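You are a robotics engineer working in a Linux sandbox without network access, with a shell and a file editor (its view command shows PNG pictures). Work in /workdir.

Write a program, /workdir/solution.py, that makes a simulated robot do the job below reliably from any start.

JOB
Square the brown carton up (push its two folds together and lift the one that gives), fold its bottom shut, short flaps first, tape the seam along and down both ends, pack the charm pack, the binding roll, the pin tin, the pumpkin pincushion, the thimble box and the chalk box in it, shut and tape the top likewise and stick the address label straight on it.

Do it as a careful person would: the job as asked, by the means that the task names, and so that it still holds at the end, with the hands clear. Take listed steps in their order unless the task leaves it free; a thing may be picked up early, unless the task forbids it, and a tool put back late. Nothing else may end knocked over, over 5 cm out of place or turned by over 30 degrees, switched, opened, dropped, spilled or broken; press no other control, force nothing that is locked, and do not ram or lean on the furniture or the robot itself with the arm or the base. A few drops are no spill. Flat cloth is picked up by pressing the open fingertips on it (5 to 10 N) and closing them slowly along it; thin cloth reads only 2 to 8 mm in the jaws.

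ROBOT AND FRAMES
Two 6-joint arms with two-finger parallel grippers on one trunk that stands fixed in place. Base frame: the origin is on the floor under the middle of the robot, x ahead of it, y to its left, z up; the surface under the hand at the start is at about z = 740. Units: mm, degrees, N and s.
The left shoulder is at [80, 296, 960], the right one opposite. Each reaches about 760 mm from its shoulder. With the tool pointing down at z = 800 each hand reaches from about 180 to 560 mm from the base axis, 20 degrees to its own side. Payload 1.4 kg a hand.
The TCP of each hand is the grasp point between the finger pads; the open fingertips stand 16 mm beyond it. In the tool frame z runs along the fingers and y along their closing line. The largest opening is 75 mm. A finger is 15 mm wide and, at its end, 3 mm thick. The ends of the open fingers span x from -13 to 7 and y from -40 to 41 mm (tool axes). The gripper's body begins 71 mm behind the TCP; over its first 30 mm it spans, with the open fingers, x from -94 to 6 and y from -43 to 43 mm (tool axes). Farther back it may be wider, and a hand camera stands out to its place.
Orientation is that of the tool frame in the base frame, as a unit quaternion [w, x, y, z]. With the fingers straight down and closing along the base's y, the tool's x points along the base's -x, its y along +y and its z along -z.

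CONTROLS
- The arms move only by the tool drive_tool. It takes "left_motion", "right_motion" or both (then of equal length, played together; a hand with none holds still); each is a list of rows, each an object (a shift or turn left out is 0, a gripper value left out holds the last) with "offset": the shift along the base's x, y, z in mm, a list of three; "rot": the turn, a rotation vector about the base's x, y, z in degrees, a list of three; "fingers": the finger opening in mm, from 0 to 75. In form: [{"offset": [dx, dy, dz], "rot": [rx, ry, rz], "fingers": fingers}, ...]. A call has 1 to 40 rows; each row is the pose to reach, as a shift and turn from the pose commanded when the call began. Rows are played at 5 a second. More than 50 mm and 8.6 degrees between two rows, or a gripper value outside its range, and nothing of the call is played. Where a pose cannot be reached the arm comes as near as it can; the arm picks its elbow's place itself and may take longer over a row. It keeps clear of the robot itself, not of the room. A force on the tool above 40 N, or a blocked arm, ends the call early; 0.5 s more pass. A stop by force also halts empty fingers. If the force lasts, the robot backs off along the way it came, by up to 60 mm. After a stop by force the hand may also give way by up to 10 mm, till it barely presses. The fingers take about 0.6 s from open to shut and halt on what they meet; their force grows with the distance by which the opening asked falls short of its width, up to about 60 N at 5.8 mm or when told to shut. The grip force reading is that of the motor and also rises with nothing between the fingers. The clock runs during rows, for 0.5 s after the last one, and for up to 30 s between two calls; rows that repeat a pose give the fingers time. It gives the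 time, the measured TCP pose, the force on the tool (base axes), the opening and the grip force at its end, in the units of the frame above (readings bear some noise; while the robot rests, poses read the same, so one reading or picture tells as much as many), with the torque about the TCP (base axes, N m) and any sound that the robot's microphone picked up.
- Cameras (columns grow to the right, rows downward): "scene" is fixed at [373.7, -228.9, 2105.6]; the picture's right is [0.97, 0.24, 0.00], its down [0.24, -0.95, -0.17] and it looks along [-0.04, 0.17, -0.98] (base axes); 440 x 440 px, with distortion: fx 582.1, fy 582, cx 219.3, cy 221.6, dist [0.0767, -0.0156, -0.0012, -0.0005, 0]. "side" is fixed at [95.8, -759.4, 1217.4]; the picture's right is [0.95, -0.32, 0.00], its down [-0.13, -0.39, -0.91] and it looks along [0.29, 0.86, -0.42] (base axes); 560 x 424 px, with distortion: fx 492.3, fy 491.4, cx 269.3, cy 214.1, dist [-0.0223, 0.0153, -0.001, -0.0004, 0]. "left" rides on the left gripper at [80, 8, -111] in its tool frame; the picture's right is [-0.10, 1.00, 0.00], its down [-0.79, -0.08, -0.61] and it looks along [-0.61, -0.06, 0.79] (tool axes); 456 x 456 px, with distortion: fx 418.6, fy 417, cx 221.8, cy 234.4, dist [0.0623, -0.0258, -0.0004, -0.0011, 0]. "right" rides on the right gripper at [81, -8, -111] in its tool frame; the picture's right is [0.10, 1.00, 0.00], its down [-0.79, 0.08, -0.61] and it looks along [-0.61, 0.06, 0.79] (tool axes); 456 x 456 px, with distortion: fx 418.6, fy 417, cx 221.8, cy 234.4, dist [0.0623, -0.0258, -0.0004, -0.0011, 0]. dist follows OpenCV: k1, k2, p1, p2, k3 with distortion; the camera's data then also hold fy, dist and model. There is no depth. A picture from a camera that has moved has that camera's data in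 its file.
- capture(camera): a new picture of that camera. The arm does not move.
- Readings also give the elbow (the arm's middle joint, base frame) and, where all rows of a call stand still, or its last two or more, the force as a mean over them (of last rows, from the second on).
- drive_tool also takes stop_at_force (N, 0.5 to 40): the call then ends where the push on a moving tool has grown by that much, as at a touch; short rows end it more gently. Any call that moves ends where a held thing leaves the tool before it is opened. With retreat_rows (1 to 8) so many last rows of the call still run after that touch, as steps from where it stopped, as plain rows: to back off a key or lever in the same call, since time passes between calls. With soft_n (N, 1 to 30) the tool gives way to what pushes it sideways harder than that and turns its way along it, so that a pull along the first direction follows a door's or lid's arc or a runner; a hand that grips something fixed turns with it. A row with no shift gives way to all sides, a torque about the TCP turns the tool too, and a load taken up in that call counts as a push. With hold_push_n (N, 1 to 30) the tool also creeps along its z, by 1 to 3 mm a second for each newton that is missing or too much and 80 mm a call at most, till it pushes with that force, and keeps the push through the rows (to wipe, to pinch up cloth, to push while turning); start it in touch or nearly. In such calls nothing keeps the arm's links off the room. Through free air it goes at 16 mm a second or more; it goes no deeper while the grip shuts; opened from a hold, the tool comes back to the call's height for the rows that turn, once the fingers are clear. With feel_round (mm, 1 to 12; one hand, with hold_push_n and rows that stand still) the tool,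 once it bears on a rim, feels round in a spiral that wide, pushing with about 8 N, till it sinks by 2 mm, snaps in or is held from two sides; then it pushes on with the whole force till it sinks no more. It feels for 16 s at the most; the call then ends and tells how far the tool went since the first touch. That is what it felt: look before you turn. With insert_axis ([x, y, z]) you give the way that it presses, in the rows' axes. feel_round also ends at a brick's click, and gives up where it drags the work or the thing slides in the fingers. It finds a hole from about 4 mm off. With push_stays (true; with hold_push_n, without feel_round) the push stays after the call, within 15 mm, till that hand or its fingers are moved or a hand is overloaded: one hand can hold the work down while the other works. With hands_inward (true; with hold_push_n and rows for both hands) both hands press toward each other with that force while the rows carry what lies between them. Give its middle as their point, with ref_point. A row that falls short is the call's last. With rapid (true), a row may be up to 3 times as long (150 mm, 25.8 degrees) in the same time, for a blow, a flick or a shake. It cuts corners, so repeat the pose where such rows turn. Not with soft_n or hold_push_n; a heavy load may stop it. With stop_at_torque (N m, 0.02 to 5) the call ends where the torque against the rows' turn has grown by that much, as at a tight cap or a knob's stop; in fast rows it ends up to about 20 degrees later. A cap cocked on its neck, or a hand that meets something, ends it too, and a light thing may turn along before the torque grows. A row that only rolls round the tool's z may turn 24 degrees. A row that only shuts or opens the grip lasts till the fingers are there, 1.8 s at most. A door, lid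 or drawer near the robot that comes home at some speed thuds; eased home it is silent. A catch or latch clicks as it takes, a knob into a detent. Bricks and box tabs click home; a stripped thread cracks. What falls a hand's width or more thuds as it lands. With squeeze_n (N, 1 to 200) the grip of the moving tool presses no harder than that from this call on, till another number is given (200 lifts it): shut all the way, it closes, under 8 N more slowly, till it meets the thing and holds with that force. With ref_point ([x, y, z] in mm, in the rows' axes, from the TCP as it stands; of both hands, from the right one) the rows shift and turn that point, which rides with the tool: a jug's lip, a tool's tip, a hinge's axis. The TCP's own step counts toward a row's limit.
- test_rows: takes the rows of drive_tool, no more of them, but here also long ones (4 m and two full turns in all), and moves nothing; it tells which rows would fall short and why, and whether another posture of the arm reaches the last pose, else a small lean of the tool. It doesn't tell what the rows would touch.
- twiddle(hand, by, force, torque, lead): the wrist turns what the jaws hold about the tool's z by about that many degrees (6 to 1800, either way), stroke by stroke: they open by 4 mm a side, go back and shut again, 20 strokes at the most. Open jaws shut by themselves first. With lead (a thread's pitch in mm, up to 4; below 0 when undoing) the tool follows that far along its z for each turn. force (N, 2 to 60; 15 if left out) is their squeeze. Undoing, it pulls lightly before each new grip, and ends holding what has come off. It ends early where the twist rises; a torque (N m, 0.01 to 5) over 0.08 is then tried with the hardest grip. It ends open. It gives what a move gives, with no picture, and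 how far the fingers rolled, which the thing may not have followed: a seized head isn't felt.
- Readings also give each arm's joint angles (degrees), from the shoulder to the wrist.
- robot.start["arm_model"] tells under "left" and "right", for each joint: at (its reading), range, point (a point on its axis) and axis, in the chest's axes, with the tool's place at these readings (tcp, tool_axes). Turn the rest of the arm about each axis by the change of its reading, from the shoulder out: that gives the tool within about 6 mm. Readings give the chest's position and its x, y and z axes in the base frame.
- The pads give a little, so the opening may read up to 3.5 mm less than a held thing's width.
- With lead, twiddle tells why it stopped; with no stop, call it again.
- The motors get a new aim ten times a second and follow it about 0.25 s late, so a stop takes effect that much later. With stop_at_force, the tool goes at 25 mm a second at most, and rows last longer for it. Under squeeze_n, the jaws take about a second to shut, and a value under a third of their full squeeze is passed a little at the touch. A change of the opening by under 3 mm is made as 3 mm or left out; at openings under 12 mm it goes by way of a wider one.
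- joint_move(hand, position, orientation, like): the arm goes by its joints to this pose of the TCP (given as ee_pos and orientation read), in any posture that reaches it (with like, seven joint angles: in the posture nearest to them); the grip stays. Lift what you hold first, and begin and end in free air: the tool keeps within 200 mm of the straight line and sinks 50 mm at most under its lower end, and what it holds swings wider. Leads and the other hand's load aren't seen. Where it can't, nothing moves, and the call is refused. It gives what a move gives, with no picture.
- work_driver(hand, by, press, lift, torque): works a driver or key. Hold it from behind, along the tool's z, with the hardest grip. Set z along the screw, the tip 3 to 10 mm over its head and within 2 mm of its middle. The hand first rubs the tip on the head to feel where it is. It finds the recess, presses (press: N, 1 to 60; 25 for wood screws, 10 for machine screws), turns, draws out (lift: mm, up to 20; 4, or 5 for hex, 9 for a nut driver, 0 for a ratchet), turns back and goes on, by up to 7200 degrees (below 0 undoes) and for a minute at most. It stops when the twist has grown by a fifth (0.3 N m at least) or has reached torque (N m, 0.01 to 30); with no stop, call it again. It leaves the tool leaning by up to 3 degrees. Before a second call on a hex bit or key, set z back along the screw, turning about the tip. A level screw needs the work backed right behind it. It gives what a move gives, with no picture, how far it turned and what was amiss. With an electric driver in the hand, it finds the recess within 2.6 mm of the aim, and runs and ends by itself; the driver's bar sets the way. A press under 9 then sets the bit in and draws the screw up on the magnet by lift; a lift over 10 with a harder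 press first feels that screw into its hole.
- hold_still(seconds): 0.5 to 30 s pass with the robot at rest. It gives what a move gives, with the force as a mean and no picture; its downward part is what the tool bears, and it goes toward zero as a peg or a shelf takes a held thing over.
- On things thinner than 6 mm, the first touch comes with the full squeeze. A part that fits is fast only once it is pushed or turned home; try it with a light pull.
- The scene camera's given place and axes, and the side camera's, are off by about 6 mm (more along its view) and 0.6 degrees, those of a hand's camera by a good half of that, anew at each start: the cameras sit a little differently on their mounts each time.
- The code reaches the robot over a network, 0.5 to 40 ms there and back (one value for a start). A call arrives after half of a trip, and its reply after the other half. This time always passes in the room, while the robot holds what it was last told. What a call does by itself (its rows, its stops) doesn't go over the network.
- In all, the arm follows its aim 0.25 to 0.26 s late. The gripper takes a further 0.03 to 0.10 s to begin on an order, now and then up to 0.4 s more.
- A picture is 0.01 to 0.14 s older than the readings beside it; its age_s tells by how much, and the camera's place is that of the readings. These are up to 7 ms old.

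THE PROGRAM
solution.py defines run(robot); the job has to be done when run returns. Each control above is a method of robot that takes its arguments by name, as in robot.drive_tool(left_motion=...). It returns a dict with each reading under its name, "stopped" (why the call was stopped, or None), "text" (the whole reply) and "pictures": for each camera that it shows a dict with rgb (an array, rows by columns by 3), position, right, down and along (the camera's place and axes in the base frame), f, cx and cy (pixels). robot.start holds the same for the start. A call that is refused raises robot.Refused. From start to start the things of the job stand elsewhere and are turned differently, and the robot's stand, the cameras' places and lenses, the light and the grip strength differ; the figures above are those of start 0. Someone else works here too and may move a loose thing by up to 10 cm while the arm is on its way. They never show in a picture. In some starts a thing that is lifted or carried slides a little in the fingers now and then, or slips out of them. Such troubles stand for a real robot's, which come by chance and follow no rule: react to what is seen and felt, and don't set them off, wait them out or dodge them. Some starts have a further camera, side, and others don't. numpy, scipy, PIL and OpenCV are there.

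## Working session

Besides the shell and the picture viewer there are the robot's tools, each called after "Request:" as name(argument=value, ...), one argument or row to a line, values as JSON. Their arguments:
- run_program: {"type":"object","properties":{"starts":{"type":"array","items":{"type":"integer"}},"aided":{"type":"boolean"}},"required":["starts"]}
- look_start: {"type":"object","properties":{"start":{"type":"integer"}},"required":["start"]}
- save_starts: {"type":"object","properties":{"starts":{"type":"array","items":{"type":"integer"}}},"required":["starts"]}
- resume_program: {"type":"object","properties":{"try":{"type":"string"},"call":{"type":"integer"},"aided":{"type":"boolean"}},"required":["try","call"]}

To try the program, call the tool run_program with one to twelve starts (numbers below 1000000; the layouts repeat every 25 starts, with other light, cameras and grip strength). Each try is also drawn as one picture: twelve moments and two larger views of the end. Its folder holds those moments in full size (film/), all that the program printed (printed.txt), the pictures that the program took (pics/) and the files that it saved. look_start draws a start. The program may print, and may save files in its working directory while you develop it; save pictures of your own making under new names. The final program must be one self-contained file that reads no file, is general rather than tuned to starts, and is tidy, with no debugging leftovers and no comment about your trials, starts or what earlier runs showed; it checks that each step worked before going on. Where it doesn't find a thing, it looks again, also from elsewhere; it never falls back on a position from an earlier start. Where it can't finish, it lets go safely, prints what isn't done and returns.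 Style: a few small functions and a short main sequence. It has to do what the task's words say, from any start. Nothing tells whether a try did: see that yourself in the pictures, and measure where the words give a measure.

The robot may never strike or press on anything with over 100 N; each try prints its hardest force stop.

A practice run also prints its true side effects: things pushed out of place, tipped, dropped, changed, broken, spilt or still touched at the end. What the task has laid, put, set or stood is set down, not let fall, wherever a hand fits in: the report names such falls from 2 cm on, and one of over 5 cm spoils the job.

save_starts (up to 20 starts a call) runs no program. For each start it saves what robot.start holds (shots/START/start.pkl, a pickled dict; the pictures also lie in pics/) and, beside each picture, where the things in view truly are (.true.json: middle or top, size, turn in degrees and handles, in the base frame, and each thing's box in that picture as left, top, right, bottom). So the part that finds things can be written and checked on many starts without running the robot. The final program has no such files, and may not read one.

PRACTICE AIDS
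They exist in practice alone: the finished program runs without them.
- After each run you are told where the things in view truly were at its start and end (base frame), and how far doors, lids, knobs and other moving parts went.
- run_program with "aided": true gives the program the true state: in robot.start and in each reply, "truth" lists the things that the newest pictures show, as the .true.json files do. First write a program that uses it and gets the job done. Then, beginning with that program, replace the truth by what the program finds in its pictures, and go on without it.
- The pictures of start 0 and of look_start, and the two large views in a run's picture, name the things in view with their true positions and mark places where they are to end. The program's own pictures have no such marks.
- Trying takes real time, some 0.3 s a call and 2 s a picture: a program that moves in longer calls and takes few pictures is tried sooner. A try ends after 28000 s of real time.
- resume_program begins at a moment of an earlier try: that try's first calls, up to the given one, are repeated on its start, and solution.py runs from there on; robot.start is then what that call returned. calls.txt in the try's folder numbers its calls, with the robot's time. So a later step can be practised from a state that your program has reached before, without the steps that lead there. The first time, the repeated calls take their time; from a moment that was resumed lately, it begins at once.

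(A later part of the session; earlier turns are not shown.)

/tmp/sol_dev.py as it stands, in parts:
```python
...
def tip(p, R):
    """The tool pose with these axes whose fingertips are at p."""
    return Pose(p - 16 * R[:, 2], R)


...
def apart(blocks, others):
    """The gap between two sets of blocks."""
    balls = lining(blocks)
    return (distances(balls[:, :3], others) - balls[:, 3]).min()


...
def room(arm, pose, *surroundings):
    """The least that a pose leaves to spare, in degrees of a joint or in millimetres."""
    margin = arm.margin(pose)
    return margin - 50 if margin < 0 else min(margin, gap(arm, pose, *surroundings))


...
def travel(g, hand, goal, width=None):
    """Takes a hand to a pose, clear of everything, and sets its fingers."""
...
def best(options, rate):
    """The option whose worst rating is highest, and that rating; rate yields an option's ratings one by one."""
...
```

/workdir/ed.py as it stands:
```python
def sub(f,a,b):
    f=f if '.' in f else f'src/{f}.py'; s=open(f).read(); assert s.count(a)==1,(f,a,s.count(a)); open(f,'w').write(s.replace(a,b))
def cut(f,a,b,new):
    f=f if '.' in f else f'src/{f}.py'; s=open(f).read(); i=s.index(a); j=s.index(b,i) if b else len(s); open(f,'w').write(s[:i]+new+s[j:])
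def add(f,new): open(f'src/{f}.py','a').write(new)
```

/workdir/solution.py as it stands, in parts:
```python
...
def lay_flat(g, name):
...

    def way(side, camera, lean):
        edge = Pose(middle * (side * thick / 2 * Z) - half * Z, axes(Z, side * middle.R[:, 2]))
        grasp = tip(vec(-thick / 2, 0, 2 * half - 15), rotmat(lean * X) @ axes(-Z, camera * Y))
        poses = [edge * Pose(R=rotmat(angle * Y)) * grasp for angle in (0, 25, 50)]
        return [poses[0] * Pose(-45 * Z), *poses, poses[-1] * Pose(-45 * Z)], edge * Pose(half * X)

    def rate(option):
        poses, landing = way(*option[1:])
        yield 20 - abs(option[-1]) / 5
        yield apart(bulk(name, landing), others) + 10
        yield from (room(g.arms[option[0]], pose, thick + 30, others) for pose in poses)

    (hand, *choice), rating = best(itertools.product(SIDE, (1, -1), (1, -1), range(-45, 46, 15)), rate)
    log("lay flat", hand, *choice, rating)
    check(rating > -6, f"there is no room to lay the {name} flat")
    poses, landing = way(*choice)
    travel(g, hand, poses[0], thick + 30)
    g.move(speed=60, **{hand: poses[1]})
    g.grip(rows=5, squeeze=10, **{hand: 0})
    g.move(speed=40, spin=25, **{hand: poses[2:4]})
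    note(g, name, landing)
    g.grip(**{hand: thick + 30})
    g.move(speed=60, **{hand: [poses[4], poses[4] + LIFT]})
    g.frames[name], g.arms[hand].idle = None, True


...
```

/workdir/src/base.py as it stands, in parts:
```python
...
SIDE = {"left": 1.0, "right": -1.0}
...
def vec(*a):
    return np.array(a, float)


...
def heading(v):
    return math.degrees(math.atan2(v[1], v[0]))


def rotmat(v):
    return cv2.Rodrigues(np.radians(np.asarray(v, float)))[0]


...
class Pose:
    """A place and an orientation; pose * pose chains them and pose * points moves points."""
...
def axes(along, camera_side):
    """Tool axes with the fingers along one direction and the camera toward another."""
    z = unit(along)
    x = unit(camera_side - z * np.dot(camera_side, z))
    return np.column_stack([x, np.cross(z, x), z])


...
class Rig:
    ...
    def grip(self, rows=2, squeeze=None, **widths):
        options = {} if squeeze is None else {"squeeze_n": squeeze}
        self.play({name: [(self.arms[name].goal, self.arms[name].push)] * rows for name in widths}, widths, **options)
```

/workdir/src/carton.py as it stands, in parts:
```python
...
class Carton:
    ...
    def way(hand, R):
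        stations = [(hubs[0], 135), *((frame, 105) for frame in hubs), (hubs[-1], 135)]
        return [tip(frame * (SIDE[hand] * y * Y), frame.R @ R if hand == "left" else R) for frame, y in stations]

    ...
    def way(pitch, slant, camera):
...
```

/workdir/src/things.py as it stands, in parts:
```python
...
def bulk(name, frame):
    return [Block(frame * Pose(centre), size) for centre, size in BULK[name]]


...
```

```bash
cd /workdir && python3 - <<'E'
from ed import *
sub('goods','''    def way(side, camera, lean):
        edge = Pose(middle * (side * thick / 2 * Z) - half * Z, axes(Z, side * middle.R[:, 2]))
        grasp = tip(vec(-thick / 2, 0, 2 * half - 15), rotmat(lean * X) @ axes(-Z, camera * Y))
        poses = [edge * Pose(R=rotmat(angle * Y)) * grasp for angle in (0, 25, 50)]
''','''    def way(side, camera, beyond, lean):
        edge = Pose(middle * (side * thick / 2 * Z) - half * Z, axes(Z, side * middle.R[:, 2]))
        grasp = tip(vec(-thick / 2, 0, 2 * half - 15), rotmat(lean * X) @ axes(-Z, camera * Y))
        poses = [edge * Pose(R=rotmat(share * (heading((2 * half, thick)) + beyond) * Y)) * grasp for share in (0, 0.5, 1)]
''')
sub('goods','''        yield 20 - abs(option[-1]) / 5
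        yield apart(bulk(name, landing), others) + 10
        yield from (room(g.arms[option[0]], pose, thick + 30, others) for pose in poses)

    (hand, *choice), rating = best(itertools.product(SIDE, (1, -1), (1, -1), range(-45, 46, 15)), rate)
''','''        yield option[-2] - 8 - abs(option[-1]) / 5
        yield apart(bulk(name, landing), others) + 10
        yield from (room(g.arms[option[0]], pose, thick + 24, others) for pose in poses)

    (hand, *choice), rating = best(itertools.product(SIDE, (1, -1), (1, -1), (27, 15), range(-50, 51, 10)), rate)
''')
sub('goods','travel(g, hand, poses[0], thick + 30)','travel(g, hand, poses[0], thick + 24)')
sub('goods','g.grip(**{hand: thick + 30})','g.grip(**{hand: thick + 24})')
E
./mk
```

```text
(no output)
```

Request:
run_program(
  starts=[201,204,206,208,209,210,211,212,213,214,215,216],
  aided=true,
)

```text
start 201: the program ran to its end; ended at 1969 s after 947 calls; force stops 0; side effects: none; picture: runs/108_start201/film.png
truly, at the start (base frame, mm): brown carton middle [464.0, -28.0, 742.0], turned -22.0 degrees; charm pack middle [396.0, 222.0, 752.0], turned -69.0 degrees; brown carton inside top [447.0, -69.0, 813.0], turned -22.0 degrees; binding roll middle [434.0, 320.0, 759.0], turned -98.0 degrees; pin tin middle [542.0, 158.0, 750.0], turned 95.0 degrees; pumpkin pincushion middle [478.0, 228.0, 756.0], turned -90.0 degrees; thimble box middle [369.0, 325.0, 756.0], turned -84.0 degrees; chalk box middle [578.0, 315.0, 750.0], turned -157.0 degrees; address label middle [625.0, 195.0, 815.0], turned -98.0 degrees; brown carton left bottom flap middle [405.0, -93.0, 748.0], turned to 0.0 degrees (shut 90.0, open 0.0); brown carton left wall middle [436.0, -16.0, 748.0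], turned to 2.0 degrees (shut 90.0, open 0.0); brown carton front bottom flap middle [431.0, -108.0, 742.0], turned to 0.0 degrees (shut 90.0, open 0.0); brown carton left top flap middle [467.0, 60.0, 748.0], turned to 0.0 degrees (shut 90.0, open 0.0); brown carton front top flap middle [496.0, 52.0, 742.0], turned to 0.0 degrees (shut 90.0, open 0.0); brown carton back bottom flap middle [561.0, -160.0, 751.0], turned to 0.0 degrees (shut 90.0, open 0.0); brown carton back wall middle [593.0, -80.0, 751.0], turned to 178.0 degrees (shut 90.0, open 0.0)
truly, at the end (base frame, mm): brown carton middle [495.0, -115.0, 792.0], turned -52.0 degrees; address label middle [388.0, -151.0, 845.0], turned -142.0 degrees; brown carton back wall middle [382.0, -204.0, 792.0], turned to 90.3 degrees (shut 90.0, open 0.0); brown carton back top flap middle [410.0, -182.0, 843.0], turned to 90.3 degrees (shut 90.0, open 0.0); swift arm middle [518.0, -543.0, 748.0], turned 0.0 degrees; brown carton right top flap middle [479.0, -211.0, 839.0], turned to 89.9 degrees (shut 90.0, open 0.0); swift arm middle [518.0, -605.0, 748.0], turned 0.0 degrees; red tape gun middle [522.0, -358.0, 769.0], turned -4.0 degrees; upper swift foot middle [518.0, -670.0, 750.0], turned 0.0 degrees; brown carton left top flap middle [397.0, -108.0, 839.0], turned to 89.9 degrees (shut 90.0, open 0.0); brown carton front top flap middle [467.0, -137.0, 843.0], turned to 90.2 degrees (shut 90.0, open 0.0)
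truly, parts that move: brown carton left bottom flap turns from 90 (shut) to 0 (open) degrees: 0 at the start, -0.8 to 124.6 on the way, 89.8 at the end; brown carton left wall turns from 90 (shut) to 0 (open) degrees: 2 at the start, 2 to 104.4 on the way, 89.7 at the end; brown carton front bottom flap turns from 90 (shut) to 0 (open) degrees: 0 at the start, -1.2 to 90.4 on the way, 90 at the end; brown carton left top flap turns from 90 (shut) to 0 (open) degrees: 0 at the start, -0.7 to 125.6 on the way, 89.9 at the end; brown carton front top flap turns from 90 (shut) to 0 (open) degrees: 0 at the start, -0.8 to 90.3 on the way, 90.2 at the end; brown carton back bottom flap turns from 90 (shut) to 0 (open) degrees: 0 at the start, -4.1 to 90.3 on the way, 90 at the end; brown carton back wall turns from 90 (shut) to 0 (open) degrees: 178 at the start, 45 to 178 on the way, 90.3 at the end; brown carton back top flap turns from 90 (shut) to 0 (open) degrees: 0 at the start, -1.6 to 90.4 on the way, 90.3 at the end
The job is done.

start 204: the program ran to its end; ended at 1932 s after 925 calls; force stops 0; side effects: none; picture: runs/108_start204/film.png
truly, at the start (base frame, mm): brown carton middle [398.0, -125.0, 742.0], turned -90.0 degrees; charm pack middle [352.0, 219.0, 752.0], turned -179.0 degrees; brown carton inside top [353.0, -125.0, 813.0], turned -90.0 degrees; binding roll middle [249.0, 203.0, 759.0], turned 144.0 degrees; pin tin middle [254.0, 98.0, 750.0], turned 20.0 degrees; pumpkin pincushion middle [513.0, 156.0, 756.0], turned -88.0 degrees; thimble box middle [449.0, 29.0, 756.0], turned -137.0 degrees; chalk box middle [591.0, -58.0, 750.0], turned 12.0 degrees; address label middle [581.0, 105.0, 815.0], turned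 -90.0 degrees; brown carton back bottom flap middle [312.0, -265.0, 751.0], turned to 0.0 degrees (shut 90.0, open 0.0); brown carton back wall middle [398.0, -265.0, 751.0], turned to 178.0 degrees (shut 90.0, open 0.0); brown carton front bottom flap middle [312.0, -125.0, 742.0], turned to 0.0 degrees (shut 90.0, open 0.0); brown carton left bottom flap middle [316.0, -95.0, 748.0], turned to 0.0 degrees (shut 90.0, open 0.0); brown carton left wall middle [398.0, -95.0, 748.0], turned to 2.0 degrees (shut 90.0, open 0.0); brown carton right bottom flap middle [316.0, -295.0, 744.0], turned to -0.0 degrees (shut 90.0, open 0.0); brown carton right wall middle [398.0, -295.0, 744.0], turned to 2.0 degrees (shut 90.0, open 0.0)
truly, at the end (base frame, mm): brown carton middle [495.0, -144.0, 792.0], turned -54.0 degrees; address label middle [385.0, -177.0, 845.0], turned -144.0 degrees; red tape gun middle [435.0, -464.0, 769.0], turned 10.0 degrees; brown carton back wall middle [378.0, -228.0, 792.0], turned to 90.2 degrees (shut 90.0, open 0.0); swift arm middle [418.0, -643.0, 748.0], turned 0.0 degrees; brown carton back top flap middle [407.0, -207.0, 843.0], turned to 90.2 degrees (shut 90.0, open 0.0); brown carton right top flap middle [475.0, -240.0, 839.0], turned to 89.9 degrees (shut 90.0, open 0.0); swift arm middle [418.0, -705.0, 748.0], turned 0.0 degrees; brown carton right wall middle [496.0, -269.0, 792.0], turned to 89.8 degrees (shut 90.0, open 0.0); brown carton back bottom flap middle [407.0, -207.0, 742.0], turned to 90.0 degrees (shut 90.0, open 0.0); brown carton left top flap middle [398.0, -132.0, 839.0], turned to 89.9 degrees (shut 90.0, open 0.0); brown carton front top flap middle [466.0, -165.0, 843.0], turned to 90.2 degrees (shut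 90.0, open 0.0); upper swift foot middle [418.0, -770.0, 750.0], turned 0.0 degrees; brown carton left wall middle [377.0, -104.0, 792.0], turned to 89.8 degrees (shut 90.0, open 0.0)
truly, parts that move: brown carton back bottom flap turns from 90 (shut) to 0 (open) degrees: 0 at the start, -2.6 to 90.3 on the way, 90 at the end; brown carton back wall turns from 90 (shut) to 0 (open) degrees: 178 at the start, 45 to 178 on the way, 90.2 at the end; brown carton front bottom flap turns from 90 (shut) to 0 (open) degrees: 0 at the start, -1.5 to 90.4 on the way, 90 at the end; brown carton left bottom flap turns from 90 (shut) to 0 (open) degrees: 0 at the start, -0.5 to 133.6 on the way, 89.9 at the end; brown carton left wall turns from 90 (shut) to 0 (open) degrees: 2 at the start, 2 to 103.5 on the way, 89.8 at the end; brown carton right bottom flap turns from 90 (shut) to 0 (open) degrees: -0 at the start, -0 to 132.8 on the way, 89.7 at the end; brown carton right wall turns from 90 (shut) to 0 (open) degrees: 2 at the start, 2 to 135 on the way, 89.8 at the end; brown carton left top flap turns from 90 (shut) to 0 (open) degrees: 0 at the start, -0.9 to 123.5 on the way, 89.9 at the end
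Trouble: an arm was stopped
The job is done.

start 206: the program ran to its end; ended at 2088 s after 988 calls; force stops 0; side effects: none; picture: runs/108_start206/film.png
truly, at the start (base frame, mm): brown carton middle [452.0, -112.0, 742.0], turned -84.0 degrees; charm pack middle [372.0, 71.0, 752.0], turned 87.0 degrees; brown carton inside top [408.0, -116.0, 813.0], turned -84.0 degrees; binding roll middle [577.0, 110.0, 759.0], turned -38.0 degrees; pin tin middle [438.0, 187.0, 750.0], turned -7.0 degrees; pumpkin pincushion middle [687.0, -70.0, 756.0], turned -36.0 degrees; thimble box middle [458.0, 62.0, 756.0], turned -11.0 degrees; chalk box middle [566.0, 203.0, 750.0], turned -44.0 degrees; address label middle [720.0, 181.0, 815.0], turned -89.0 degrees; brown carton front bottom flap middle [367.0, -121.0, 742.0], turned to 0.0 degrees (shut 90.0, open 0.0); brown carton left bottom flap middle [367.0, -91.0, 748.0], turned to 0.0 degrees (shut 90.0, open 0.0); brown carton back bottom flap middle [382.0, -260.0, 751.0], turned to 0.0 degrees (shut 90.0, open 0.0); brown carton right bottom flap middle [389.0, -290.0, 744.0], turned to -0.0 degrees (shut 90.0, open 0.0); brown carton left wall middle [449.0, -82.0, 748.0], turned to 2.0 degrees (shut 90.0, open 0.0); brown carton back wall middle [468.0, -251.0, 751.0], turned to 178.0 degrees (shut 90.0, open 0.0); brown carton right wall middle [471.0, -281.0, 744.0], turned to 2.0 degrees (shut 90.0, open 0.0)
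truly, at the end (base frame, mm): brown carton middle [489.0, -159.0, 792.0], turned -53.0 degrees; address label middle [382.0, -193.0, 845.0], turned -141.0 degrees; brown carton back wall middle [373.0, -245.0, 792.0], turned to 90.2 degrees (shut 90.0, open 0.0); brown carton back top flap middle [402.0, -223.0, 843.0], turned to 90.3 degrees (shut 90.0, open 0.0); brown carton right top flap middle [471.0, -255.0, 839.0], turned to 89.9 degrees (shut 90.0, open 0.0); brown carton right wall middle [492.0, -283.0, 792.0], turned to 89.8 degrees (shut 90.0, open 0.0); swift arm middle [518.0, -593.0, 748.0], turned 0.0 degrees; brown carton back bottom flap middle [402.0, -223.0, 742.0], turned to 90.0 degrees (shut 90.0, open 0.0); brown carton left top flap middle [391.0, -149.0, 839.0], turned to 89.9 degrees (shut 90.0, open 0.0); brown carton front top flap middle [460.0, -180.0, 843.0], turned to 90.2 degrees (shut 90.0, open 0.0); swift arm middle [518.0, -655.0, 748.0], turned 0.0 degrees; red tape gun middle [553.0, -429.0, 769.0], turned 28.0 degrees; brown carton left wall middle [370.0, -120.0, 792.0], turned to 89.8 degrees (shut 90.0, open 0.0); upper swift foot middle [518.0, -720.0, 750.0], turned 0.0 degrees
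truly, parts that move: brown carton front bottom flap turns from 90 (shut) to 0 (open) degrees: 0 at the start, -1 to 90.3 on the way, 90 at the end; brown carton left bottom flap turns from 90 (shut) to 0 (open) degrees: 0 at the start, -0.8 to 125.6 on the way, 89.7 at the end; brown carton back bottom flap turns from 90 (shut) to 0 (open) degrees: 0 at the start, -1.7 to 90.3 on the way, 90 at the end; brown carton right bottom flap turns from 90 (shut) to 0 (open) degrees: -0 at the start, -0 to 127.5 on the way, 89.7 at the end; brown carton left wall turns from 90 (shut) to 0 (open) degrees: 2 at the start, 2 to 105.1 on the way, 89.8 at the end; brown carton back wall turns from 90 (shut) to 0 (open) degrees: 178 at the start, 45 to 178 on the way, 90.2 at the end; brown carton right wall turns from 90 (shut) to 0 (open) degrees: 2 at the start, 2 to 135 on the way, 89.8 at the end; brown carton back top flap turns from 90 (shut) to 0 (open) degrees: 0 at the start, -0.9 to 90.3 on the way, 90.3 at the end
The job is done.

start 208: the program ran to its end; ended at 1992 s after 952 calls; force stops 0; side effects: none; picture: runs/108_start208/film.png
truly, at the start (base frame, mm): brown carton middle [488.0, -111.0, 742.0], turned -79.0 degrees; charm pack middle [390.0, 57.0, 752.0], turned -170.0 degrees; brown carton inside top [444.0, -119.0, 813.0], turned -79.0 degrees; binding roll middle [592.0, 200.0, 759.0], turned 78.0 degrees; pin tin middle [421.0, 238.0, 750.0], turned -12.0 degrees; pumpkin pincushion middle [501.0, 230.0, 756.0], turned -84.0 degrees; thimble box middle [585.0, 126.0, 756.0], turned -6.0 degrees; chalk box middle [489.0, 64.0, 750.0], turned 40.0 degrees; address label middle [702.0, 149.0, 815.0], turned -62.0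 degrees; brown carton left bottom flap middle [401.0, -96.0, 748.0], turned to 0.0 degrees (shut 90.0, open 0.0); brown carton front bottom flap middle [403.0, -127.0, 742.0], turned to 0.0 degrees (shut 90.0, open 0.0); brown carton left wall middle [482.0, -81.0, 748.0], turned to 2.0 degrees (shut 90.0, open 0.0); brown carton back bottom flap middle [429.0, -264.0, 751.0], turned to 0.0 degrees (shut 90.0, open 0.0); brown carton right bottom flap middle [438.0, -293.0, 744.0], turned to -0.0 degrees (shut 90.0, open 0.0); brown carton back wall middle [514.0, -248.0, 751.0], turned to 178.0 degrees (shut 90.0, open 0.0); brown carton left top flap middle [563.0, -66.0, 748.0], turned to 0.0 degrees (shut 90.0, open 0.0)
truly, at the end (base frame, mm): brown carton middle [501.0, -157.0, 792.0], turned -53.0 degrees; address label middle [390.0, -192.0, 845.0], turned -147.0 degrees; brown carton back wall middle [386.0, -243.0, 792.0], turned to 90.1 degrees (shut 90.0, open 0.0); brown carton back top flap middle [414.0, -221.0, 843.0], turned to 90.3 degrees (shut 90.0, open 0.0); brown carton right top flap middle [483.0, -253.0, 839.0], turned to 89.9 degrees (shut 90.0, open 0.0); swift arm middle [518.0, -593.0, 748.0], turned 0.0 degrees; brown carton right wall middle [504.0, -281.0, 792.0], turned to 89.9 degrees (shut 90.0, open 0.0); red tape gun middle [546.0, -453.0, 769.0], turned -4.0 degrees; brown carton back bottom flap middle [414.0, -221.0, 742.0], turned to 90.0 degrees (shut 90.0, open 0.0); brown carton left top flap middle [404.0, -147.0, 839.0], turned to 89.9 degrees (shut 90.0, open 0.0); swift arm middle [518.0, -655.0, 748.0], turned 0.0 degrees; brown carton front top flap middle [472.0, -178.0, 843.0], turned to 90.2 degrees (shut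 90.0, open 0.0); upper swift foot middle [518.0, -720.0, 750.0], turned 0.0 degrees; brown carton left wall middle [382.0, -118.0, 792.0], turned to 89.9 degrees (shut 90.0, open 0.0)
truly, parts that move: brown carton left bottom flap turns from 90 (shut) to 0 (open) degrees: 0 at the start, -0.2 to 125.5 on the way, 89.7 at the end; brown carton front bottom flap turns from 90 (shut) to 0 (open) degrees: 0 at the start, -1.5 to 90.4 on the way, 90 at the end; brown carton left wall turns from 90 (shut) to 0 (open) degrees: 2 at the start, 2 to 102.5 on the way, 89.9 at the end; brown carton back bottom flap turns from 90 (shut) to 0 (open) degrees: 0 at the start, -0.6 to 90.3 on the way, 90 at the end; brown carton right bottom flap turns from 90 (shut) to 0 (open) degrees: -0 at the start, -0 to 138.2 on the way, 89.7 at the end; brown carton back wall turns from 90 (shut) to 0 (open) degrees: 178 at the start, 45 to 178 on the way, 90.1 at the end; brown carton left top flap turns from 90 (shut) to 0 (open) degrees: 0 at the start, -0.7 to 123 on the way, 89.9 at the end; brown carton right wall turns from 90 (shut) to 0 (open) degrees: 2 at the start, 2 to 135 on the way, 89.9 at the end
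The job is done.

start 209: the program ran to its end; ended at 1306 s after 587 calls; force stops 0; side effects: none; picture: runs/108_start209/film.png
truly, at the start (base frame, mm): brown carton middle [380.0, -207.0, 742.0], turned -98.0 degrees; charm pack middle [395.0, 33.0, 752.0], turned 169.0 degrees; brown carton inside top [336.0, -200.0, 813.0], turned -98.0 degrees; binding roll middle [445.0, 117.0, 759.0], turned 85.0 degrees; pin tin middle [273.0, 80.0, 750.0], turned -178.0 degrees; pumpkin pincushion middle [523.0, -29.0, 756.0], turned 19.0 degrees; thimble box middle [392.0, -44.0, 756.0], turned 149.0 degrees; chalk box middle [279.0, 8.0, 750.0], turned 157.0 degrees; address label middle [596.0, 68.0, 815.0], turned -89.0 degrees; brown carton left bottom flap middle [303.0, -165.0, 748.0], turned to 0.0 degrees (shut 90.0, open 0.0); brown carton front bottom flap middle [295.0, -194.0, 742.0], turned to 0.0 degrees (shut 90.0, open 0.0); brown carton left wall middle [385.0, -177.0, 748.0], turned to 2.0 degrees (shut 90.0, open 0.0); brown carton back bottom flap middle [274.0, -332.0, 751.0], turned to 0.0 degrees (shut 90.0, open 0.0); brown carton back wall middle [359.0, -345.0, 751.0], turned to 178.0 degrees (shut 90.0, open 0.0); brown carton left top flap middle [466.0, -189.0, 748.0], turned to 0.0 degrees (shut 90.0, open 0.0); brown carton front top flap middle [465.0, -219.0, 742.0], turned to 0.0 degrees (shut 90.0, open 0.0)
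truly, at the end (base frame, mm): brown carton middle [504.0, -151.0, 792.0], turned -57.0 degrees; charm pack middle [407.0, -135.0, 760.0], turned 123.0 degrees; brown carton inside top [444.0, -190.0, 748.0], turned -57.0 degrees; binding roll middle [416.0, -212.0, 763.0], turned 38.0 degrees; pin tin middle [416.0, -210.0, 792.0], turned 113.0 degrees; pumpkin pincushion middle [610.0, -127.0, 756.0], turned 15.0 degrees; thimble box middle [351.0, 136.0, 756.0], turned 91.0 degrees; chalk box middle [279.0, 8.0, 750.0], turned 157.0 degrees; address label middle [596.0, 68.0, 815.0], turned -89.0 degrees; brown carton back top flap middle [384.0, -229.0, 879.0], turned to 1.0 degrees (shut 90.0, open 0.0); red tape gun middle [465.0, -556.0, 769.0], turned 2.0 degrees; brown carton right top flap middle [499.0, -276.0, 875.0], turned to 0.0 degrees (shut 90.0, open 0.0); brown carton back wall middle [383.0, -229.0, 792.0], turned to 90.3 degrees (shut 90.0, open 0.0); swift arm middle [418.0, -693.0, 748.0], turned 0.0 degrees; brown carton right wall middle [499.0, -276.0, 792.0], turned to 89.7 degrees (shut 90.0, open 0.0); swift arm middle [418.0, -755.0, 748.0], turned 0.0 degrees
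truly, parts that move: brown carton left bottom flap turns from 90 (shut) to 0 (open) degrees: 0 at the start, -0.2 to 135 on the way, 89.9 at the end; brown carton front bottom flap turns from 90 (shut) to 0 (open) degrees: 0 at the start, -1.2 to 90.4 on the way, 90.2 at the end; brown carton left wall turns from 90 (shut) to 0 (open) degrees: 2 at the start, 2 to 102.8 on the way, 89.7 at the end; brown carton back bottom flap turns from 90 (shut) to 0 (open) degrees: 0 at the start, -2.6 to 90.3 on the way, 90.3 at the end; brown carton back wall turns from 90 (shut) to 0 (open) degrees: 178 at the start, 45 to 178 on the way, 90.3 at the end; brown carton left top flap turns from 90 (shut) to 0 (open) degrees: 0 at the start, 0 to 0.6 on the way, 0.6 at the end; brown carton front top flap turns from 90 (shut) to 0 (open) degrees: 0 at the start, -0.7 to 3.5 on the way, 0.2 at the end; brown carton right bottom flap turns from 90 (shut) to 0 (open) degrees: -0 at the start, -0 to 136.2 on the way, 89.9 at the end
Trouble: there is no room to lay the pumpkin pincushion flat
Trouble: there is no room to lay the pumpkin pincushion flat
Trouble: there is no room to lay the pumpkin pincushion flat
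Not done: pack the pumpkin pincushion; pack the thimble box; pack the chalk box; fold the top shut; tape the top; stick the label on

start 210: the program ran to its end; ended at 1894 s after 918 calls; force stops 0; side effects: none; picture: runs/108_start210/film.png
truly, at the start (base frame, mm): brown carton middle [431.0, -158.0, 742.0], turned -81.0 degrees; charm pack middle [310.0, 17.0, 752.0], turned -87.0 degrees; brown carton inside top [387.0, -164.0, 813.0], turned -81.0 degrees; binding roll middle [315.0, 166.0, 759.0], turned -21.0 degrees; pin tin middle [403.0, 29.0, 750.0], turned -150.0 degrees; pumpkin pincushion middle [408.0, 123.0, 756.0], turned -26.0 degrees; thimble box middle [603.0, -94.0, 756.0], turned 127.0 degrees; chalk box middle [529.0, 124.0, 750.0], turned 34.0 degrees; address label middle [622.0, 100.0, 815.0], turned -86.0 degrees; brown carton left bottom flap middle [345.0, -140.0, 748.0], turned to 0.0 degrees (shut 90.0, open 0.0); brown carton front bottom flap middle [345.0, -171.0, 742.0], turned to 0.0 degrees (shut 90.0, open 0.0); brown carton left wall middle [426.0, -128.0, 748.0], turned to 2.0 degrees (shut 90.0, open 0.0); brown carton back bottom flap middle [366.0, -309.0, 751.0], turned to 0.0 degrees (shut 90.0, open 0.0); brown carton left top flap middle [508.0, -116.0, 748.0], turned to 0.0 degrees (shut 90.0, open 0.0); brown carton back wall middle [452.0, -296.0, 751.0], turned to 178.0 degrees (shut 90.0, open 0.0); brown carton right bottom flap middle [375.0, -338.0, 744.0], turned to -0.0 degrees (shut 90.0, open 0.0)
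truly, at the end (base frame, mm): brown carton middle [490.0, -165.0, 792.0], turned -55.0 degrees; address label middle [381.0, -197.0, 845.0], turned -145.0 degrees; swift arm middle [418.0, -643.0, 748.0], turned 0.0 degrees; brown carton back wall middle [373.0, -249.0, 792.0], turned to 90.4 degrees (shut 90.0, open 0.0); red tape gun middle [467.0, -496.0, 769.0], turned 11.0 degrees; brown carton back top flap middle [402.0, -228.0, 843.0], turned to 90.2 degrees (shut 90.0, open 0.0); brown carton right top flap middle [470.0, -261.0, 839.0], turned to 89.9 degrees (shut 90.0, open 0.0); swift arm middle [418.0, -705.0, 748.0], turned 0.0 degrees; brown carton right wall middle [490.0, -290.0, 792.0], turned to 89.6 degrees (shut 90.0, open 0.0); brown carton back bottom flap middle [402.0, -228.0, 742.0], turned to 90.0 degrees (shut 90.0, open 0.0); brown carton left top flap middle [393.0, -153.0, 839.0], turned to 89.9 degrees (shut 90.0, open 0.0); brown carton front top flap middle [461.0, -186.0, 843.0], turned to 90.2 degrees (shut 90.0, open 0.0); upper swift foot middle [418.0, -770.0, 750.0], turned 0.0 degrees; brown carton left wall middle [372.0, -124.0, 792.0], turned to 89.6 degrees (shut 90.0, open 0.0)
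truly, parts that move: brown carton left bottom flap turns from 90 (shut) to 0 (open) degrees: 0 at the start, -0.4 to 136.5 on the way, 89.8 at the end; brown carton front bottom flap turns from 90 (shut) to 0 (open) degrees: 0 at the start, -2 to 90.4 on the way, 90 at the end; brown carton left wall turns from 90 (shut) to 0 (open) degrees: 2 at the start, 2 to 105.1 on the way, 89.6 at the end; brown carton back bottom flap turns from 90 (shut) to 0 (open) degrees: 0 at the start, -0.9 to 90.3 on the way, 90 at the end; brown carton left top flap turns from 90 (shut) to 0 (open) degrees: 0 at the start, -0.7 to 125.9 on the way, 89.9 at the end; brown carton back wall turns from 90 (shut) to 0 (open) degrees: 178 at the start, 45 to 178 on the way, 90.4 at the end; brown carton right bottom flap turns from 90 (shut) to 0 (open) degrees: -0 at the start, -0 to 133.5 on the way, 89.7 at the end; brown carton right wall turns from 90 (shut) to 0 (open) degrees: 2 at the start, 2 to 135 on the way, 89.6 at the end
Trouble: an arm was stopped
The job is done.

start 211: the program ran to its end; ended at 2102 s after 983 calls; force stops 0; side effects: none; picture: runs/108_start211/film.png
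truly, at the start (base frame, mm): brown carton middle [317.0, -151.0, 742.0], turned -82.0 degrees; charm pack middle [253.0, 42.0, 752.0], turned 138.0 degrees; brown carton inside top [272.0, -157.0, 813.0], turned -82.0 degrees; binding roll middle [282.0, 132.0, 759.0], turned 158.0 degrees; pin tin middle [416.0, 95.0, 750.0], turned 91.0 degrees; pumpkin pincushion middle [429.0, 7.0, 756.0], turned 177.0 degrees; thimble box middle [516.0, -101.0, 756.0], turned -92.0 degrees; chalk box middle [419.0, 184.0, 750.0], turned 121.0 degrees; address label middle [509.0, 161.0, 815.0], turned -104.0 degrees; brown carton left wall middle [312.0, -121.0, 748.0], turned to 2.0 degrees (shut 90.0, open 0.0); brown carton left bottom flap middle [231.0, -133.0, 748.0], turned to 0.0 degrees (shut 90.0, open 0.0); brown carton front bottom flap middle [231.0, -163.0, 742.0], turned to 0.0 degrees (shut 90.0, open 0.0); brown carton back wall middle [337.0, -289.0, 751.0], turned to 178.0 degrees (shut 90.0, open 0.0); brown carton left top flap middle [394.0, -109.0, 748.0], turned to 0.0 degrees (shut 90.0, open 0.0); brown carton back bottom flap middle [251.0, -302.0, 751.0], turned to 0.0 degrees (shut 90.0, open 0.0); brown carton front top flap middle [402.0, -138.0, 742.0], turned to 0.0 degrees (shut 90.0, open 0.0)
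truly, at the end (base frame, mm): brown carton middle [501.0, -155.0, 792.0], turned -51.0 degrees; address label middle [389.0, -190.0, 845.0], turned -144.0 degrees; red tape gun middle [383.0, -483.0, 769.0], turned -1.0 degrees; swift arm middle [368.0, -643.0, 748.0], turned 0.0 degrees; brown carton back wall middle [389.0, -245.0, 792.0], turned to 90.1 degrees (shut 90.0, open 0.0); swift arm middle [368.0, -705.0, 748.0], turned 0.0 degrees; brown carton back top flap middle [417.0, -222.0, 843.0], turned to 90.2 degrees (shut 90.0, open 0.0); brown carton right top flap middle [487.0, -252.0, 839.0], turned to 89.9 degrees (shut 90.0, open 0.0); upper swift foot middle [368.0, -770.0, 750.0], turned 0.0 degrees; brown carton right wall middle [509.0, -279.0, 792.0], turned to 89.9 degrees (shut 90.0, open 0.0); brown carton back bottom flap middle [417.0, -222.0, 742.0], turned to 90.0 degrees (shut 90.0, open 0.0); brown carton left top flap middle [404.0, -148.0, 839.0], turned to 89.9 degrees (shut 90.0, open 0.0); brown carton front top flap middle [474.0, -177.0, 843.0], turned to 90.2 degrees (shut 90.0, open 0.0); brown carton left wall middle [382.0, -120.0, 792.0], turned to 89.9 degrees (shut 90.0, open 0.0)
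truly, parts that move: brown carton left wall turns from 90 (shut) to 0 (open) degrees: 2 at the start, 2 to 102.4 on the way, 89.9 at the end; brown carton left bottom flap turns from 90 (shut) to 0 (open) degrees: 0 at the start, -0.6 to 127.4 on the way, 89.9 at the end; brown carton front bottom flap turns from 90 (shut) to 0 (open) degrees: 0 at the start, -0.9 to 90.4 on the way, 90.1 at the end; brown carton back wall turns from 90 (shut) to 0 (open) degrees: 178 at the start, 45 to 178 on the way, 90.1 at the end; brown carton left top flap turns from 90 (shut) to 0 (open) degrees: 0 at the start, -0.8 to 121.9 on the way, 89.9 at the end; brown carton back bottom flap turns from 90 (shut) to 0 (open) degrees: 0 at the start, -0.5 to 90.3 on the way, 90 at the end; brown carton front top flap turns from 90 (shut) to 0 (open) degrees: 0 at the start, -1.4 to 90.3 on the way, 90.2 at the end; brown carton right bottom flap turns from 90 (shut) to 0 (open) degrees: -0 at the start, -0 to 131.2 on the way, 89.7 at the end
The job is done.

start 212: the program ran to its end; ended at 1919 s after 875 calls; force stops 0; side effects: none; picture: runs/108_start212/film.png
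truly, at the start (base frame, mm): brown carton middle [398.0, -175.0, 742.0], turned -90.0 degrees; charm pack middle [399.0, 91.0, 752.0], turned 10.0 degrees; brown carton inside top [353.0, -175.0, 813.0], turned -90.0 degrees; binding roll middle [494.0, 10.0, 759.0], turned -89.0 degrees; pin tin middle [244.0, 88.0, 750.0], turned 7.0 degrees; pumpkin pincushion middle [575.0, -48.0, 756.0], turned -1.0 degrees; thimble box middle [325.0, 159.0, 756.0], turned -60.0 degrees; chalk box middle [497.0, 112.0, 750.0], turned -170.0 degrees; address label middle [581.0, 55.0, 815.0], turned -90.0 degrees; brown carton back bottom flap middle [312.0, -315.0, 751.0], turned to 0.0 degrees (shut 90.0, open 0.0); brown carton back wall middle [398.0, -315.0, 751.0], turned to 178.0 degrees (shut 90.0, open 0.0); brown carton front bottom flap middle [312.0, -175.0, 742.0], turned to 0.0 degrees (shut 90.0, open 0.0); brown carton left bottom flap middle [316.0, -145.0, 748.0], turned to 0.0 degrees (shut 90.0, open 0.0); brown carton left wall middle [398.0, -145.0, 748.0], turned to 2.0 degrees (shut 90.0, open 0.0); brown carton right bottom flap middle [315.0, -345.0, 744.0], turned to -0.0 degrees (shut 90.0, open 0.0); brown carton right wall middle [398.0, -345.0, 744.0], turned to 2.0 degrees (shut 90.0, open 0.0)
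truly, at the end (base frame, mm): brown carton middle [507.0, -149.0, 792.0], turned -53.0 degrees; address label middle [398.0, -184.0, 845.0], turned -143.0 degrees; red tape gun middle [436.0, -515.0, 769.0], turned 9.0 degrees; brown carton back wall middle [392.0, -236.0, 792.0], turned to 90.1 degrees (shut 90.0, open 0.0); brown carton back top flap middle [421.0, -214.0, 843.0], turned to 90.3 degrees (shut 90.0, open 0.0); swift arm middle [418.0, -693.0, 748.0], turned 0.0 degrees; brown carton right top flap middle [489.0, -245.0, 839.0], turned to 89.9 degrees (shut 90.0, open 0.0); brown carton right wall middle [511.0, -274.0, 792.0], turned to 89.9 degrees (shut 90.0, open 0.0); brown carton back bottom flap middle [421.0, -214.0, 742.0], turned to 90.0 degrees (shut 90.0, open 0.0); brown carton left top flap middle [410.0, -140.0, 839.0], turned to 89.9 degrees (shut 90.0, open 0.0); swift arm middle [418.0, -755.0, 748.0], turned 0.0 degrees; brown carton front top flap middle [479.0, -171.0, 843.0], turned to 90.2 degrees (shut 90.0, open 0.0); brown carton left wall middle [389.0, -111.0, 792.0], turned to 89.9 degrees (shut 90.0, open 0.0)
truly, parts that move: brown carton back bottom flap turns from 90 (shut) to 0 (open) degrees: 0 at the start, -0.5 to 90.3 on the way, 90 at the end; brown carton back wall turns from 90 (shut) to 0 (open) degrees: 178 at the start, 45 to 178 on the way, 90.1 at the end; brown carton front bottom flap turns from 90 (shut) to 0 (open) degrees: 0 at the start, -1.5 to 90.4 on the way, 90 at the end; brown carton left bottom flap turns from 90 (shut) to 0 (open) degrees: 0 at the start, 0 to 125.3 on the way, 89.8 at the end; brown carton left wall turns from 90 (shut) to 0 (open) degrees: 2 at the start, 2 to 102.1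 on the way, 89.9 at the end; brown carton right bottom flap turns from 90 (shut) to 0 (open) degrees: -0 at the start, -0.1 to 134.1 on the way, 89.7 at the end; brown carton right wall turns from 90 (shut) to 0 (open) degrees: 2 at the start, 2 to 135 on the way, 89.9 at the end; brown carton right top flap turns from 90 (shut) to 0 (open) degrees: -0 at the start, -0.2 to 129.6 on the way, 89.9 at the end
The job is done.

start 213: the program ran to its end; ended at 1933 s after 942 calls; force stops 0; side effects: none; picture: runs/108_start213/film.png
truly, at the start (base frame, mm): brown carton middle [373.0, -27.0, 742.0], turned -72.0 degrees; charm pack middle [331.0, 185.0, 752.0], turned -80.0 degrees; brown carton inside top [331.0, -41.0, 813.0], turned -72.0 degrees; binding roll middle [342.0, 300.0, 759.0], turned -116.0 degrees; pin tin middle [418.0, 162.0, 750.0], turned 145.0 degrees; pumpkin pincushion middle [673.0, 317.0, 756.0], turned -80.0 degrees; thimble box middle [528.0, 108.0, 756.0], turned -7.0 degrees; chalk box middle [534.0, 273.0, 750.0], turned -150.0 degrees; address label middle [631.0, 205.0, 815.0], turned -90.0 degrees; brown carton left bottom flap middle [286.0, -24.0, 748.0], turned to 0.0 degrees (shut 90.0, open 0.0); brown carton front bottom flap middle [291.0, -54.0, 742.0], turned to 0.0 degrees (shut 90.0, open 0.0); brown carton left wall middle [364.0, 2.0, 748.0], turned to 2.0 degrees (shut 90.0, open 0.0); brown carton back bottom flap middle [334.0, -187.0, 751.0], turned to 0.0 degrees (shut 90.0, open 0.0); brown carton left top flap middle [442.0, 27.0, 748.0], turned to 0.0 degrees (shut 90.0, open 0.0); brown carton back wall middle [416.0, -160.0, 751.0], turned to 178.0 degrees (shut 90.0,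 open 0.0); brown carton front top flap middle [455.0, -1.0, 742.0], turned to 0.0 degrees (shut 90.0, open 0.0)
truly, at the end (base frame, mm): brown carton middle [496.0, -116.0, 792.0], turned -49.0 degrees; address label middle [392.0, -160.0, 845.0], turned -139.0 degrees; swift arm middle [468.0, -543.0, 748.0], turned 0.0 degrees; swift arm middle [468.0, -605.0, 748.0], turned 0.0 degrees; red tape gun middle [470.0, -379.0, 769.0], turned 19.0 degrees; brown carton back wall middle [388.0, -211.0, 792.0], turned to 90.2 degrees (shut 90.0, open 0.0); brown carton back top flap middle [415.0, -187.0, 843.0], turned to 90.3 degrees (shut 90.0, open 0.0); upper swift foot middle [468.0, -670.0, 750.0], turned 0.0 degrees; brown carton right top flap middle [486.0, -213.0, 839.0], turned to 89.9 degrees (shut 90.0, open 0.0); brown carton right wall middle [509.0, -240.0, 792.0], turned to 89.8 degrees (shut 90.0, open 0.0); brown carton back bottom flap middle [415.0, -187.0, 742.0], turned to 90.0 degrees (shut 90.0, open 0.0); brown carton left top flap middle [399.0, -113.0, 839.0], turned to 89.9 degrees (shut 90.0, open 0.0); brown carton front top flap middle [469.0, -139.0, 843.0], turned to 90.2 degrees (shut 90.0, open 0.0)
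truly, parts that move: brown carton left bottom flap turns from 90 (shut) to 0 (open) degrees: 0 at the start, -0.7 to 129.8 on the way, 89.7 at the end; brown carton front bottom flap turns from 90 (shut) to 0 (open) degrees: 0 at the start, -1.5 to 90.4 on the way, 90 at the end; brown carton left wall turns from 90 (shut) to 0 (open) degrees: 2 at the start, 2 to 104.8 on the way, 89.8 at the end; brown carton back bottom flap turns from 90 (shut) to 0 (open) degrees: 0 at the start, -1 to 90.3 on the way, 90 at the end; brown carton left top flap turns from 90 (shut) to 0 (open) degrees: 0 at the start, -0.8 to 124 on the way, 89.9 at the end; brown carton back wall turns from 90 (shut) to 0 (open) degrees: 178 at the start, 45 to 178 on the way, 90.2 at the end; brown carton front top flap turns from 90 (shut) to 0 (open) degrees: 0 at the start, -0.7 to 90.3 on the way, 90.2 at the end; brown carton right bottom flap turns from 90 (shut) to 0 (open) degrees: -0 at the start, -0 to 130.4 on the way, 89.7 at the end
The job is done.

start 214: the program ran to its end; ended at 1907 s after 917 calls; force stops 0; side effects: none; picture: runs/108_start214/film.png
truly, at the start (base frame, mm): brown carton middle [330.0, -141.0, 742.0], turned -72.0 degrees; charm pack middle [303.0, 19.0, 752.0], turned -86.0 degrees; brown carton inside top [288.0, -154.0, 813.0], turned -72.0 degrees; binding roll middle [305.0, 120.0, 759.0], turned 17.0 degrees; pin tin middle [422.0, 15.0, 750.0], turned 6.0 degrees; pumpkin pincushion middle [430.0, 195.0, 756.0], turned 174.0 degrees; thimble box middle [551.0, 173.0, 756.0], turned -132.0 degrees; chalk box middle [397.0, 101.0, 750.0], turned -145.0 degrees; address label middle [502.0, 63.0, 815.0], turned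 -84.0 degrees; brown carton left bottom flap middle [242.0, -137.0, 748.0], turned to 0.0 degrees (shut 90.0, open 0.0); brown carton left wall middle [321.0, -112.0, 748.0], turned to 2.0 degrees (shut 90.0, open 0.0); brown carton front bottom flap middle [248.0, -167.0, 742.0], turned to 0.0 degrees (shut 90.0, open 0.0); brown carton back bottom flap middle [290.0, -300.0, 751.0], turned to 0.0 degrees (shut 90.0, open 0.0); brown carton back wall middle [372.0, -274.0, 751.0], turned to 178.0 degrees (shut 90.0, open 0.0); brown carton left top flap middle [399.0, -87.0, 748.0], turned to 0.0 degrees (shut 90.0, open 0.0); brown carton front top flap middle [412.0, -114.0, 742.0], turned to 0.0 degrees (shut 90.0, open 0.0)
truly, at the end (base frame, mm): brown carton middle [514.0, -138.0, 792.0], turned -50.0 degrees; address label middle [407.0, -177.0, 845.0], turned -140.0 degrees; red tape gun middle [433.0, -471.0, 769.0], turned 13.0 degrees; swift arm middle [418.0, -643.0, 748.0], turned 0.0 degrees; brown carton back wall middle [405.0, -231.0, 792.0], turned to 90.1 degrees (shut 90.0, open 0.0); brown carton back top flap middle [432.0, -208.0, 843.0], turned to 90.2 degrees (shut 90.0, open 0.0); swift arm middle [418.0, -705.0, 748.0], turned 0.0 degrees; brown carton right top flap middle [502.0, -235.0, 839.0], turned to 89.9 degrees (shut 90.0, open 0.0); brown carton right wall middle [525.0, -262.0, 792.0], turned to 89.9 degrees (shut 90.0, open 0.0); brown carton back bottom flap middle [432.0, -208.0, 742.0], turned to 90.0 degrees (shut 90.0, open 0.0); brown carton left top flap middle [417.0, -134.0, 839.0], turned to 89.9 degrees (shut 90.0, open 0.0); upper swift foot middle [418.0, -770.0, 750.0], turned 0.0 degrees; brown carton front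 top flap middle [487.0, -161.0, 843.0], turned to 90.2 degrees (shut 90.0, open 0.0); brown carton left wall middle [393.0, -107.0, 792.0], turned to 89.9 degrees (shut 90.0, open 0.0)
truly, parts that move: brown carton left bottom flap turns from 90 (shut) to 0 (open) degrees: 0 at the start, 0 to 140.6 on the way, 89.8 at the end; brown carton left wall turns from 90 (shut) to 0 (open) degrees: 2 at the start, 2 to 102.4 on the way, 89.9 at the end; brown carton front bottom flap turns from 90 (shut) to 0 (open) degrees: 0 at the start, -0.7 to 90.4 on the way, 90 at the end; brown carton back bottom flap turns from 90 (shut) to 0 (open) degrees: 0 at the start, -5.8 to 90.3 on the way, 90 at the end; brown carton back wall turns from 90 (shut) to 0 (open) degrees: 178 at the start, 45 to 178 on the way, 90.1 at the end; brown carton left top flap turns from 90 (shut) to 0 (open) degrees: 0 at the start, 0 to 124.8 on the way, 89.9 at the end; brown carton front top flap turns from 90 (shut) to 0 (open) degrees: 0 at the start, -0.1 to 90.3 on the way, 90.2 at the end; brown carton right bottom flap turns from 90 (shut) to 0 (open) degrees: -0 at the start, -0.4 to 135.7 on the way, 89.7 at the end
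The job is done.

start 215: the program ran to its end; ended at 1838 s after 862 calls; force stops 0; side effects: none; picture: runs/108_start215/film.png
truly, at the start (base frame, mm): brown carton middle [438.0, -274.0, 742.0], turned -90.0 degrees; charm pack middle [508.0, 63.0, 752.0], turned -141.0 degrees; brown carton inside top [394.0, -274.0, 813.0], turned -90.0 degrees; binding roll middle [283.0, 97.0, 759.0], turned 121.0 degrees; pin tin middle [386.0, 101.0, 750.0], turned 156.0 degrees; pumpkin pincushion middle [488.0, -57.0, 756.0], turned 151.0 degrees; thimble box middle [653.0, 87.0, 756.0], turned -171.0 degrees; chalk box middle [599.0, -201.0, 750.0], turned 46.0 degrees; address label middle [623.0, -19.0, 815.0], turned -87.0 degrees; brown carton left bottom flap middle [356.0, -243.0, 748.0], turned to 0.0 degrees (shut 90.0, open 0.0); brown carton front bottom flap middle [352.0, -273.0, 742.0], turned to 0.0 degrees (shut 90.0, open 0.0); brown carton left wall middle [439.0, -244.0, 748.0], turned to 2.0 degrees (shut 90.0, open 0.0); brown carton back bottom flap middle [351.0, -413.0, 751.0], turned to 0.0 degrees (shut 90.0, open 0.0); brown carton right bottom flap middle [355.0, -444.0, 744.0], turned to -0.0 degrees (shut 90.0, open 0.0); brown carton back wall middle [437.0, -414.0, 751.0], turned to 178.0 degrees (shut 90.0, open 0.0); brown carton left top flap middle [521.0, -245.0, 748.0], turned to 0.0 degrees (shut 90.0, open 0.0)
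truly, at the end (base frame, mm): brown carton middle [503.0, -157.0, 792.0], turned -57.0 degrees; address label middle [388.0, -179.0, 845.0], turned -147.0 degrees; brown carton back wall middle [383.0, -236.0, 792.0], turned to 90.1 degrees (shut 90.0, open 0.0); brown carton back top flap middle [413.0, -217.0, 843.0], turned to 90.3 degrees (shut 90.0, open 0.0); red tape gun middle [465.0, -589.0, 769.0], turned 15.0 degrees; brown carton right top flap middle [479.0, -252.0, 839.0], turned to 89.9 degrees (shut 90.0, open 0.0); brown carton right wall middle [498.0, -282.0, 792.0], turned to 89.9 degrees (shut 90.0, open 0.0); brown carton back bottom flap middle [413.0, -217.0, 742.0], turned to 90.0 degrees (shut 90.0, open 0.0); brown carton left top flap middle [406.0, -141.0, 839.0], turned to 89.9 degrees (shut 90.0, open 0.0); brown carton front top flap middle [473.0, -177.0, 843.0], turned to 90.2 degrees (shut 90.0, open 0.0); swift arm middle [468.0, -743.0, 748.0], turned 0.0 degrees; brown carton left wall middle [387.0, -112.0, 792.0], turned to 89.9 degrees (shut 90.0, open 0.0)
truly, parts that move: brown carton left bottom flap turns from 90 (shut) to 0 (open) degrees: 0 at the start, -0.6 to 122.4 on the way, 89.7 at the end; brown carton front bottom flap turns from 90 (shut) to 0 (open) degrees: 0 at the start, -1.5 to 90.4 on the way, 90 at the end; brown carton left wall turns from 90 (shut) to 0 (open) degrees: 2 at the start, 2 to 102.5 on the way, 89.9 at the end; brown carton back bottom flap turns from 90 (shut) to 0 (open) degrees: 0 at the start, -1.4 to 90.3 on the way, 90 at the end; brown carton right bottom flap turns from 90 (shut) to 0 (open) degrees: -0 at the start, -0 to 139 on the way, 89.7 at the end; brown carton back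 wall turns from 90 (shut) to 0 (open) degrees: 178 at the start, 45 to 178 on the way, 90.1 at the end; brown carton left top flap turns from 90 (shut) to 0 (open) degrees: 0 at the start, -0.6 to 121.9 on the way, 89.9 at the end; brown carton right wall turns from 90 (shut) to 0 (open) degrees: 2 at the start, 2 to 135 on the way, 89.9 at the end
The job is done.

start 216: the program ran to its end; ended at 2213 s after 1061 calls; force stops 0; side effects: none; picture: runs/108_start216/film.png
truly, at the start (base frame, mm): brown carton middle [459.0, -154.0, 742.0], turned -90.0 degrees; charm pack middle [385.0, 7.0, 752.0], turned 138.0 degrees; brown carton inside top [414.0, -154.0, 813.0], turned -90.0 degrees; binding roll middle [390.0, 116.0, 759.0], turned 2.0 degrees; pin tin middle [573.0, 122.0, 750.0], turned -143.0 degrees; pumpkin pincushion middle [492.0, 37.0, 756.0], turned -163.0 degrees; thimble box middle [660.0, -177.0, 756.0], turned 9.0 degrees; chalk box middle [614.0, -9.0, 750.0], turned 38.0 degrees; address label middle [736.0, -13.0, 815.0], turned -92.0 degrees; brown carton left bottom flap middle [377.0, -124.0, 748.0], turned to 0.0 degrees (shut 90.0, open 0.0); brown carton front bottom flap middle [373.0, -154.0, 742.0], turned to 0.0 degrees (shut 90.0, open 0.0); brown carton back bottom flap middle [372.0, -294.0, 751.0], turned to 0.0 degrees (shut 90.0, open 0.0); brown carton left wall middle [459.0, -124.0, 748.0], turned to 2.0 degrees (shut 90.0, open 0.0); brown carton right bottom flap middle [376.0, -324.0, 744.0], turned to -0.0 degrees (shut 90.0, open 0.0); brown carton back wall middle [459.0, -294.0, 751.0], turned to 178.0 degrees (shut 90.0, open 0.0); brown carton right wall middle [459.0, -324.0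, 744.0], turned to 2.0 degrees (shut 90.0, open 0.0)
truly, at the end (base frame, mm): brown carton middle [525.0, -139.0, 792.0], turned -53.0 degrees; address label middle [420.0, -173.0, 845.0], turned -143.0 degrees; brown carton back wall middle [410.0, -225.0, 792.0], turned to 90.2 degrees (shut 90.0, open 0.0); brown carton back top flap middle [439.0, -204.0, 843.0], turned to 90.3 degrees (shut 90.0, open 0.0); red tape gun middle [521.0, -598.0, 769.0], turned 9.0 degrees; brown carton right top flap middle [507.0, -235.0, 839.0], turned to 89.9 degrees (shut 90.0, open 0.0); brown carton right wall middle [528.0, -264.0, 792.0], turned to 89.8 degrees (shut 90.0, open 0.0); brown carton back bottom flap middle [439.0, -204.0, 742.0], turned to 90.0 degrees (shut 90.0, open 0.0); brown carton left top flap middle [428.0, -129.0, 839.0], turned to 89.9 degrees (shut 90.0, open 0.0); brown carton front top flap middle [497.0, -160.0, 843.0], turned to 90.2 degrees (shut 90.0, open 0.0)
truly, parts that move: brown carton left bottom flap turns from 90 (shut) to 0 (open) degrees: 0 at the start, -0.3 to 126.6 on the way, 89.7 at the end; brown carton front bottom flap turns from 90 (shut) to 0 (open) degrees: 0 at the start, -3.1 to 90.4 on the way, 90 at the end; brown carton back bottom flap turns from 90 (shut) to 0 (open) degrees: 0 at the start, -0.4 to 90.3 on the way, 90 at the end; brown carton left wall turns from 90 (shut) to 0 (open) degrees: 2 at the start, 2 to 103.6 on the way, 89.8 at the end; brown carton right bottom flap turns from 90 (shut) to 0 (open) degrees: -0 at the start, -0 to 135.6 on the way, 89.7 at the end; brown carton back wall turns from 90 (shut) to 0 (open) degrees: 178 at the start, 45 to 178 on the way, 90.2 at the end; brown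 carton right wall turns from 90 (shut) to 0 (open) degrees: 2 at the start, 2 to 135 on the way, 89.8 at the end; brown carton right top flap turns from 90 (shut) to 0 (open) degrees: -0 at the start, -0 to 124.9 on the way, 89.9 at the end
Trouble: the right hand cannot get to [ 301. -657.  840.]
Trouble: the right hand cannot get to [ 291. -617.  840.]
Trouble: an arm was stopped
The job is done.
```

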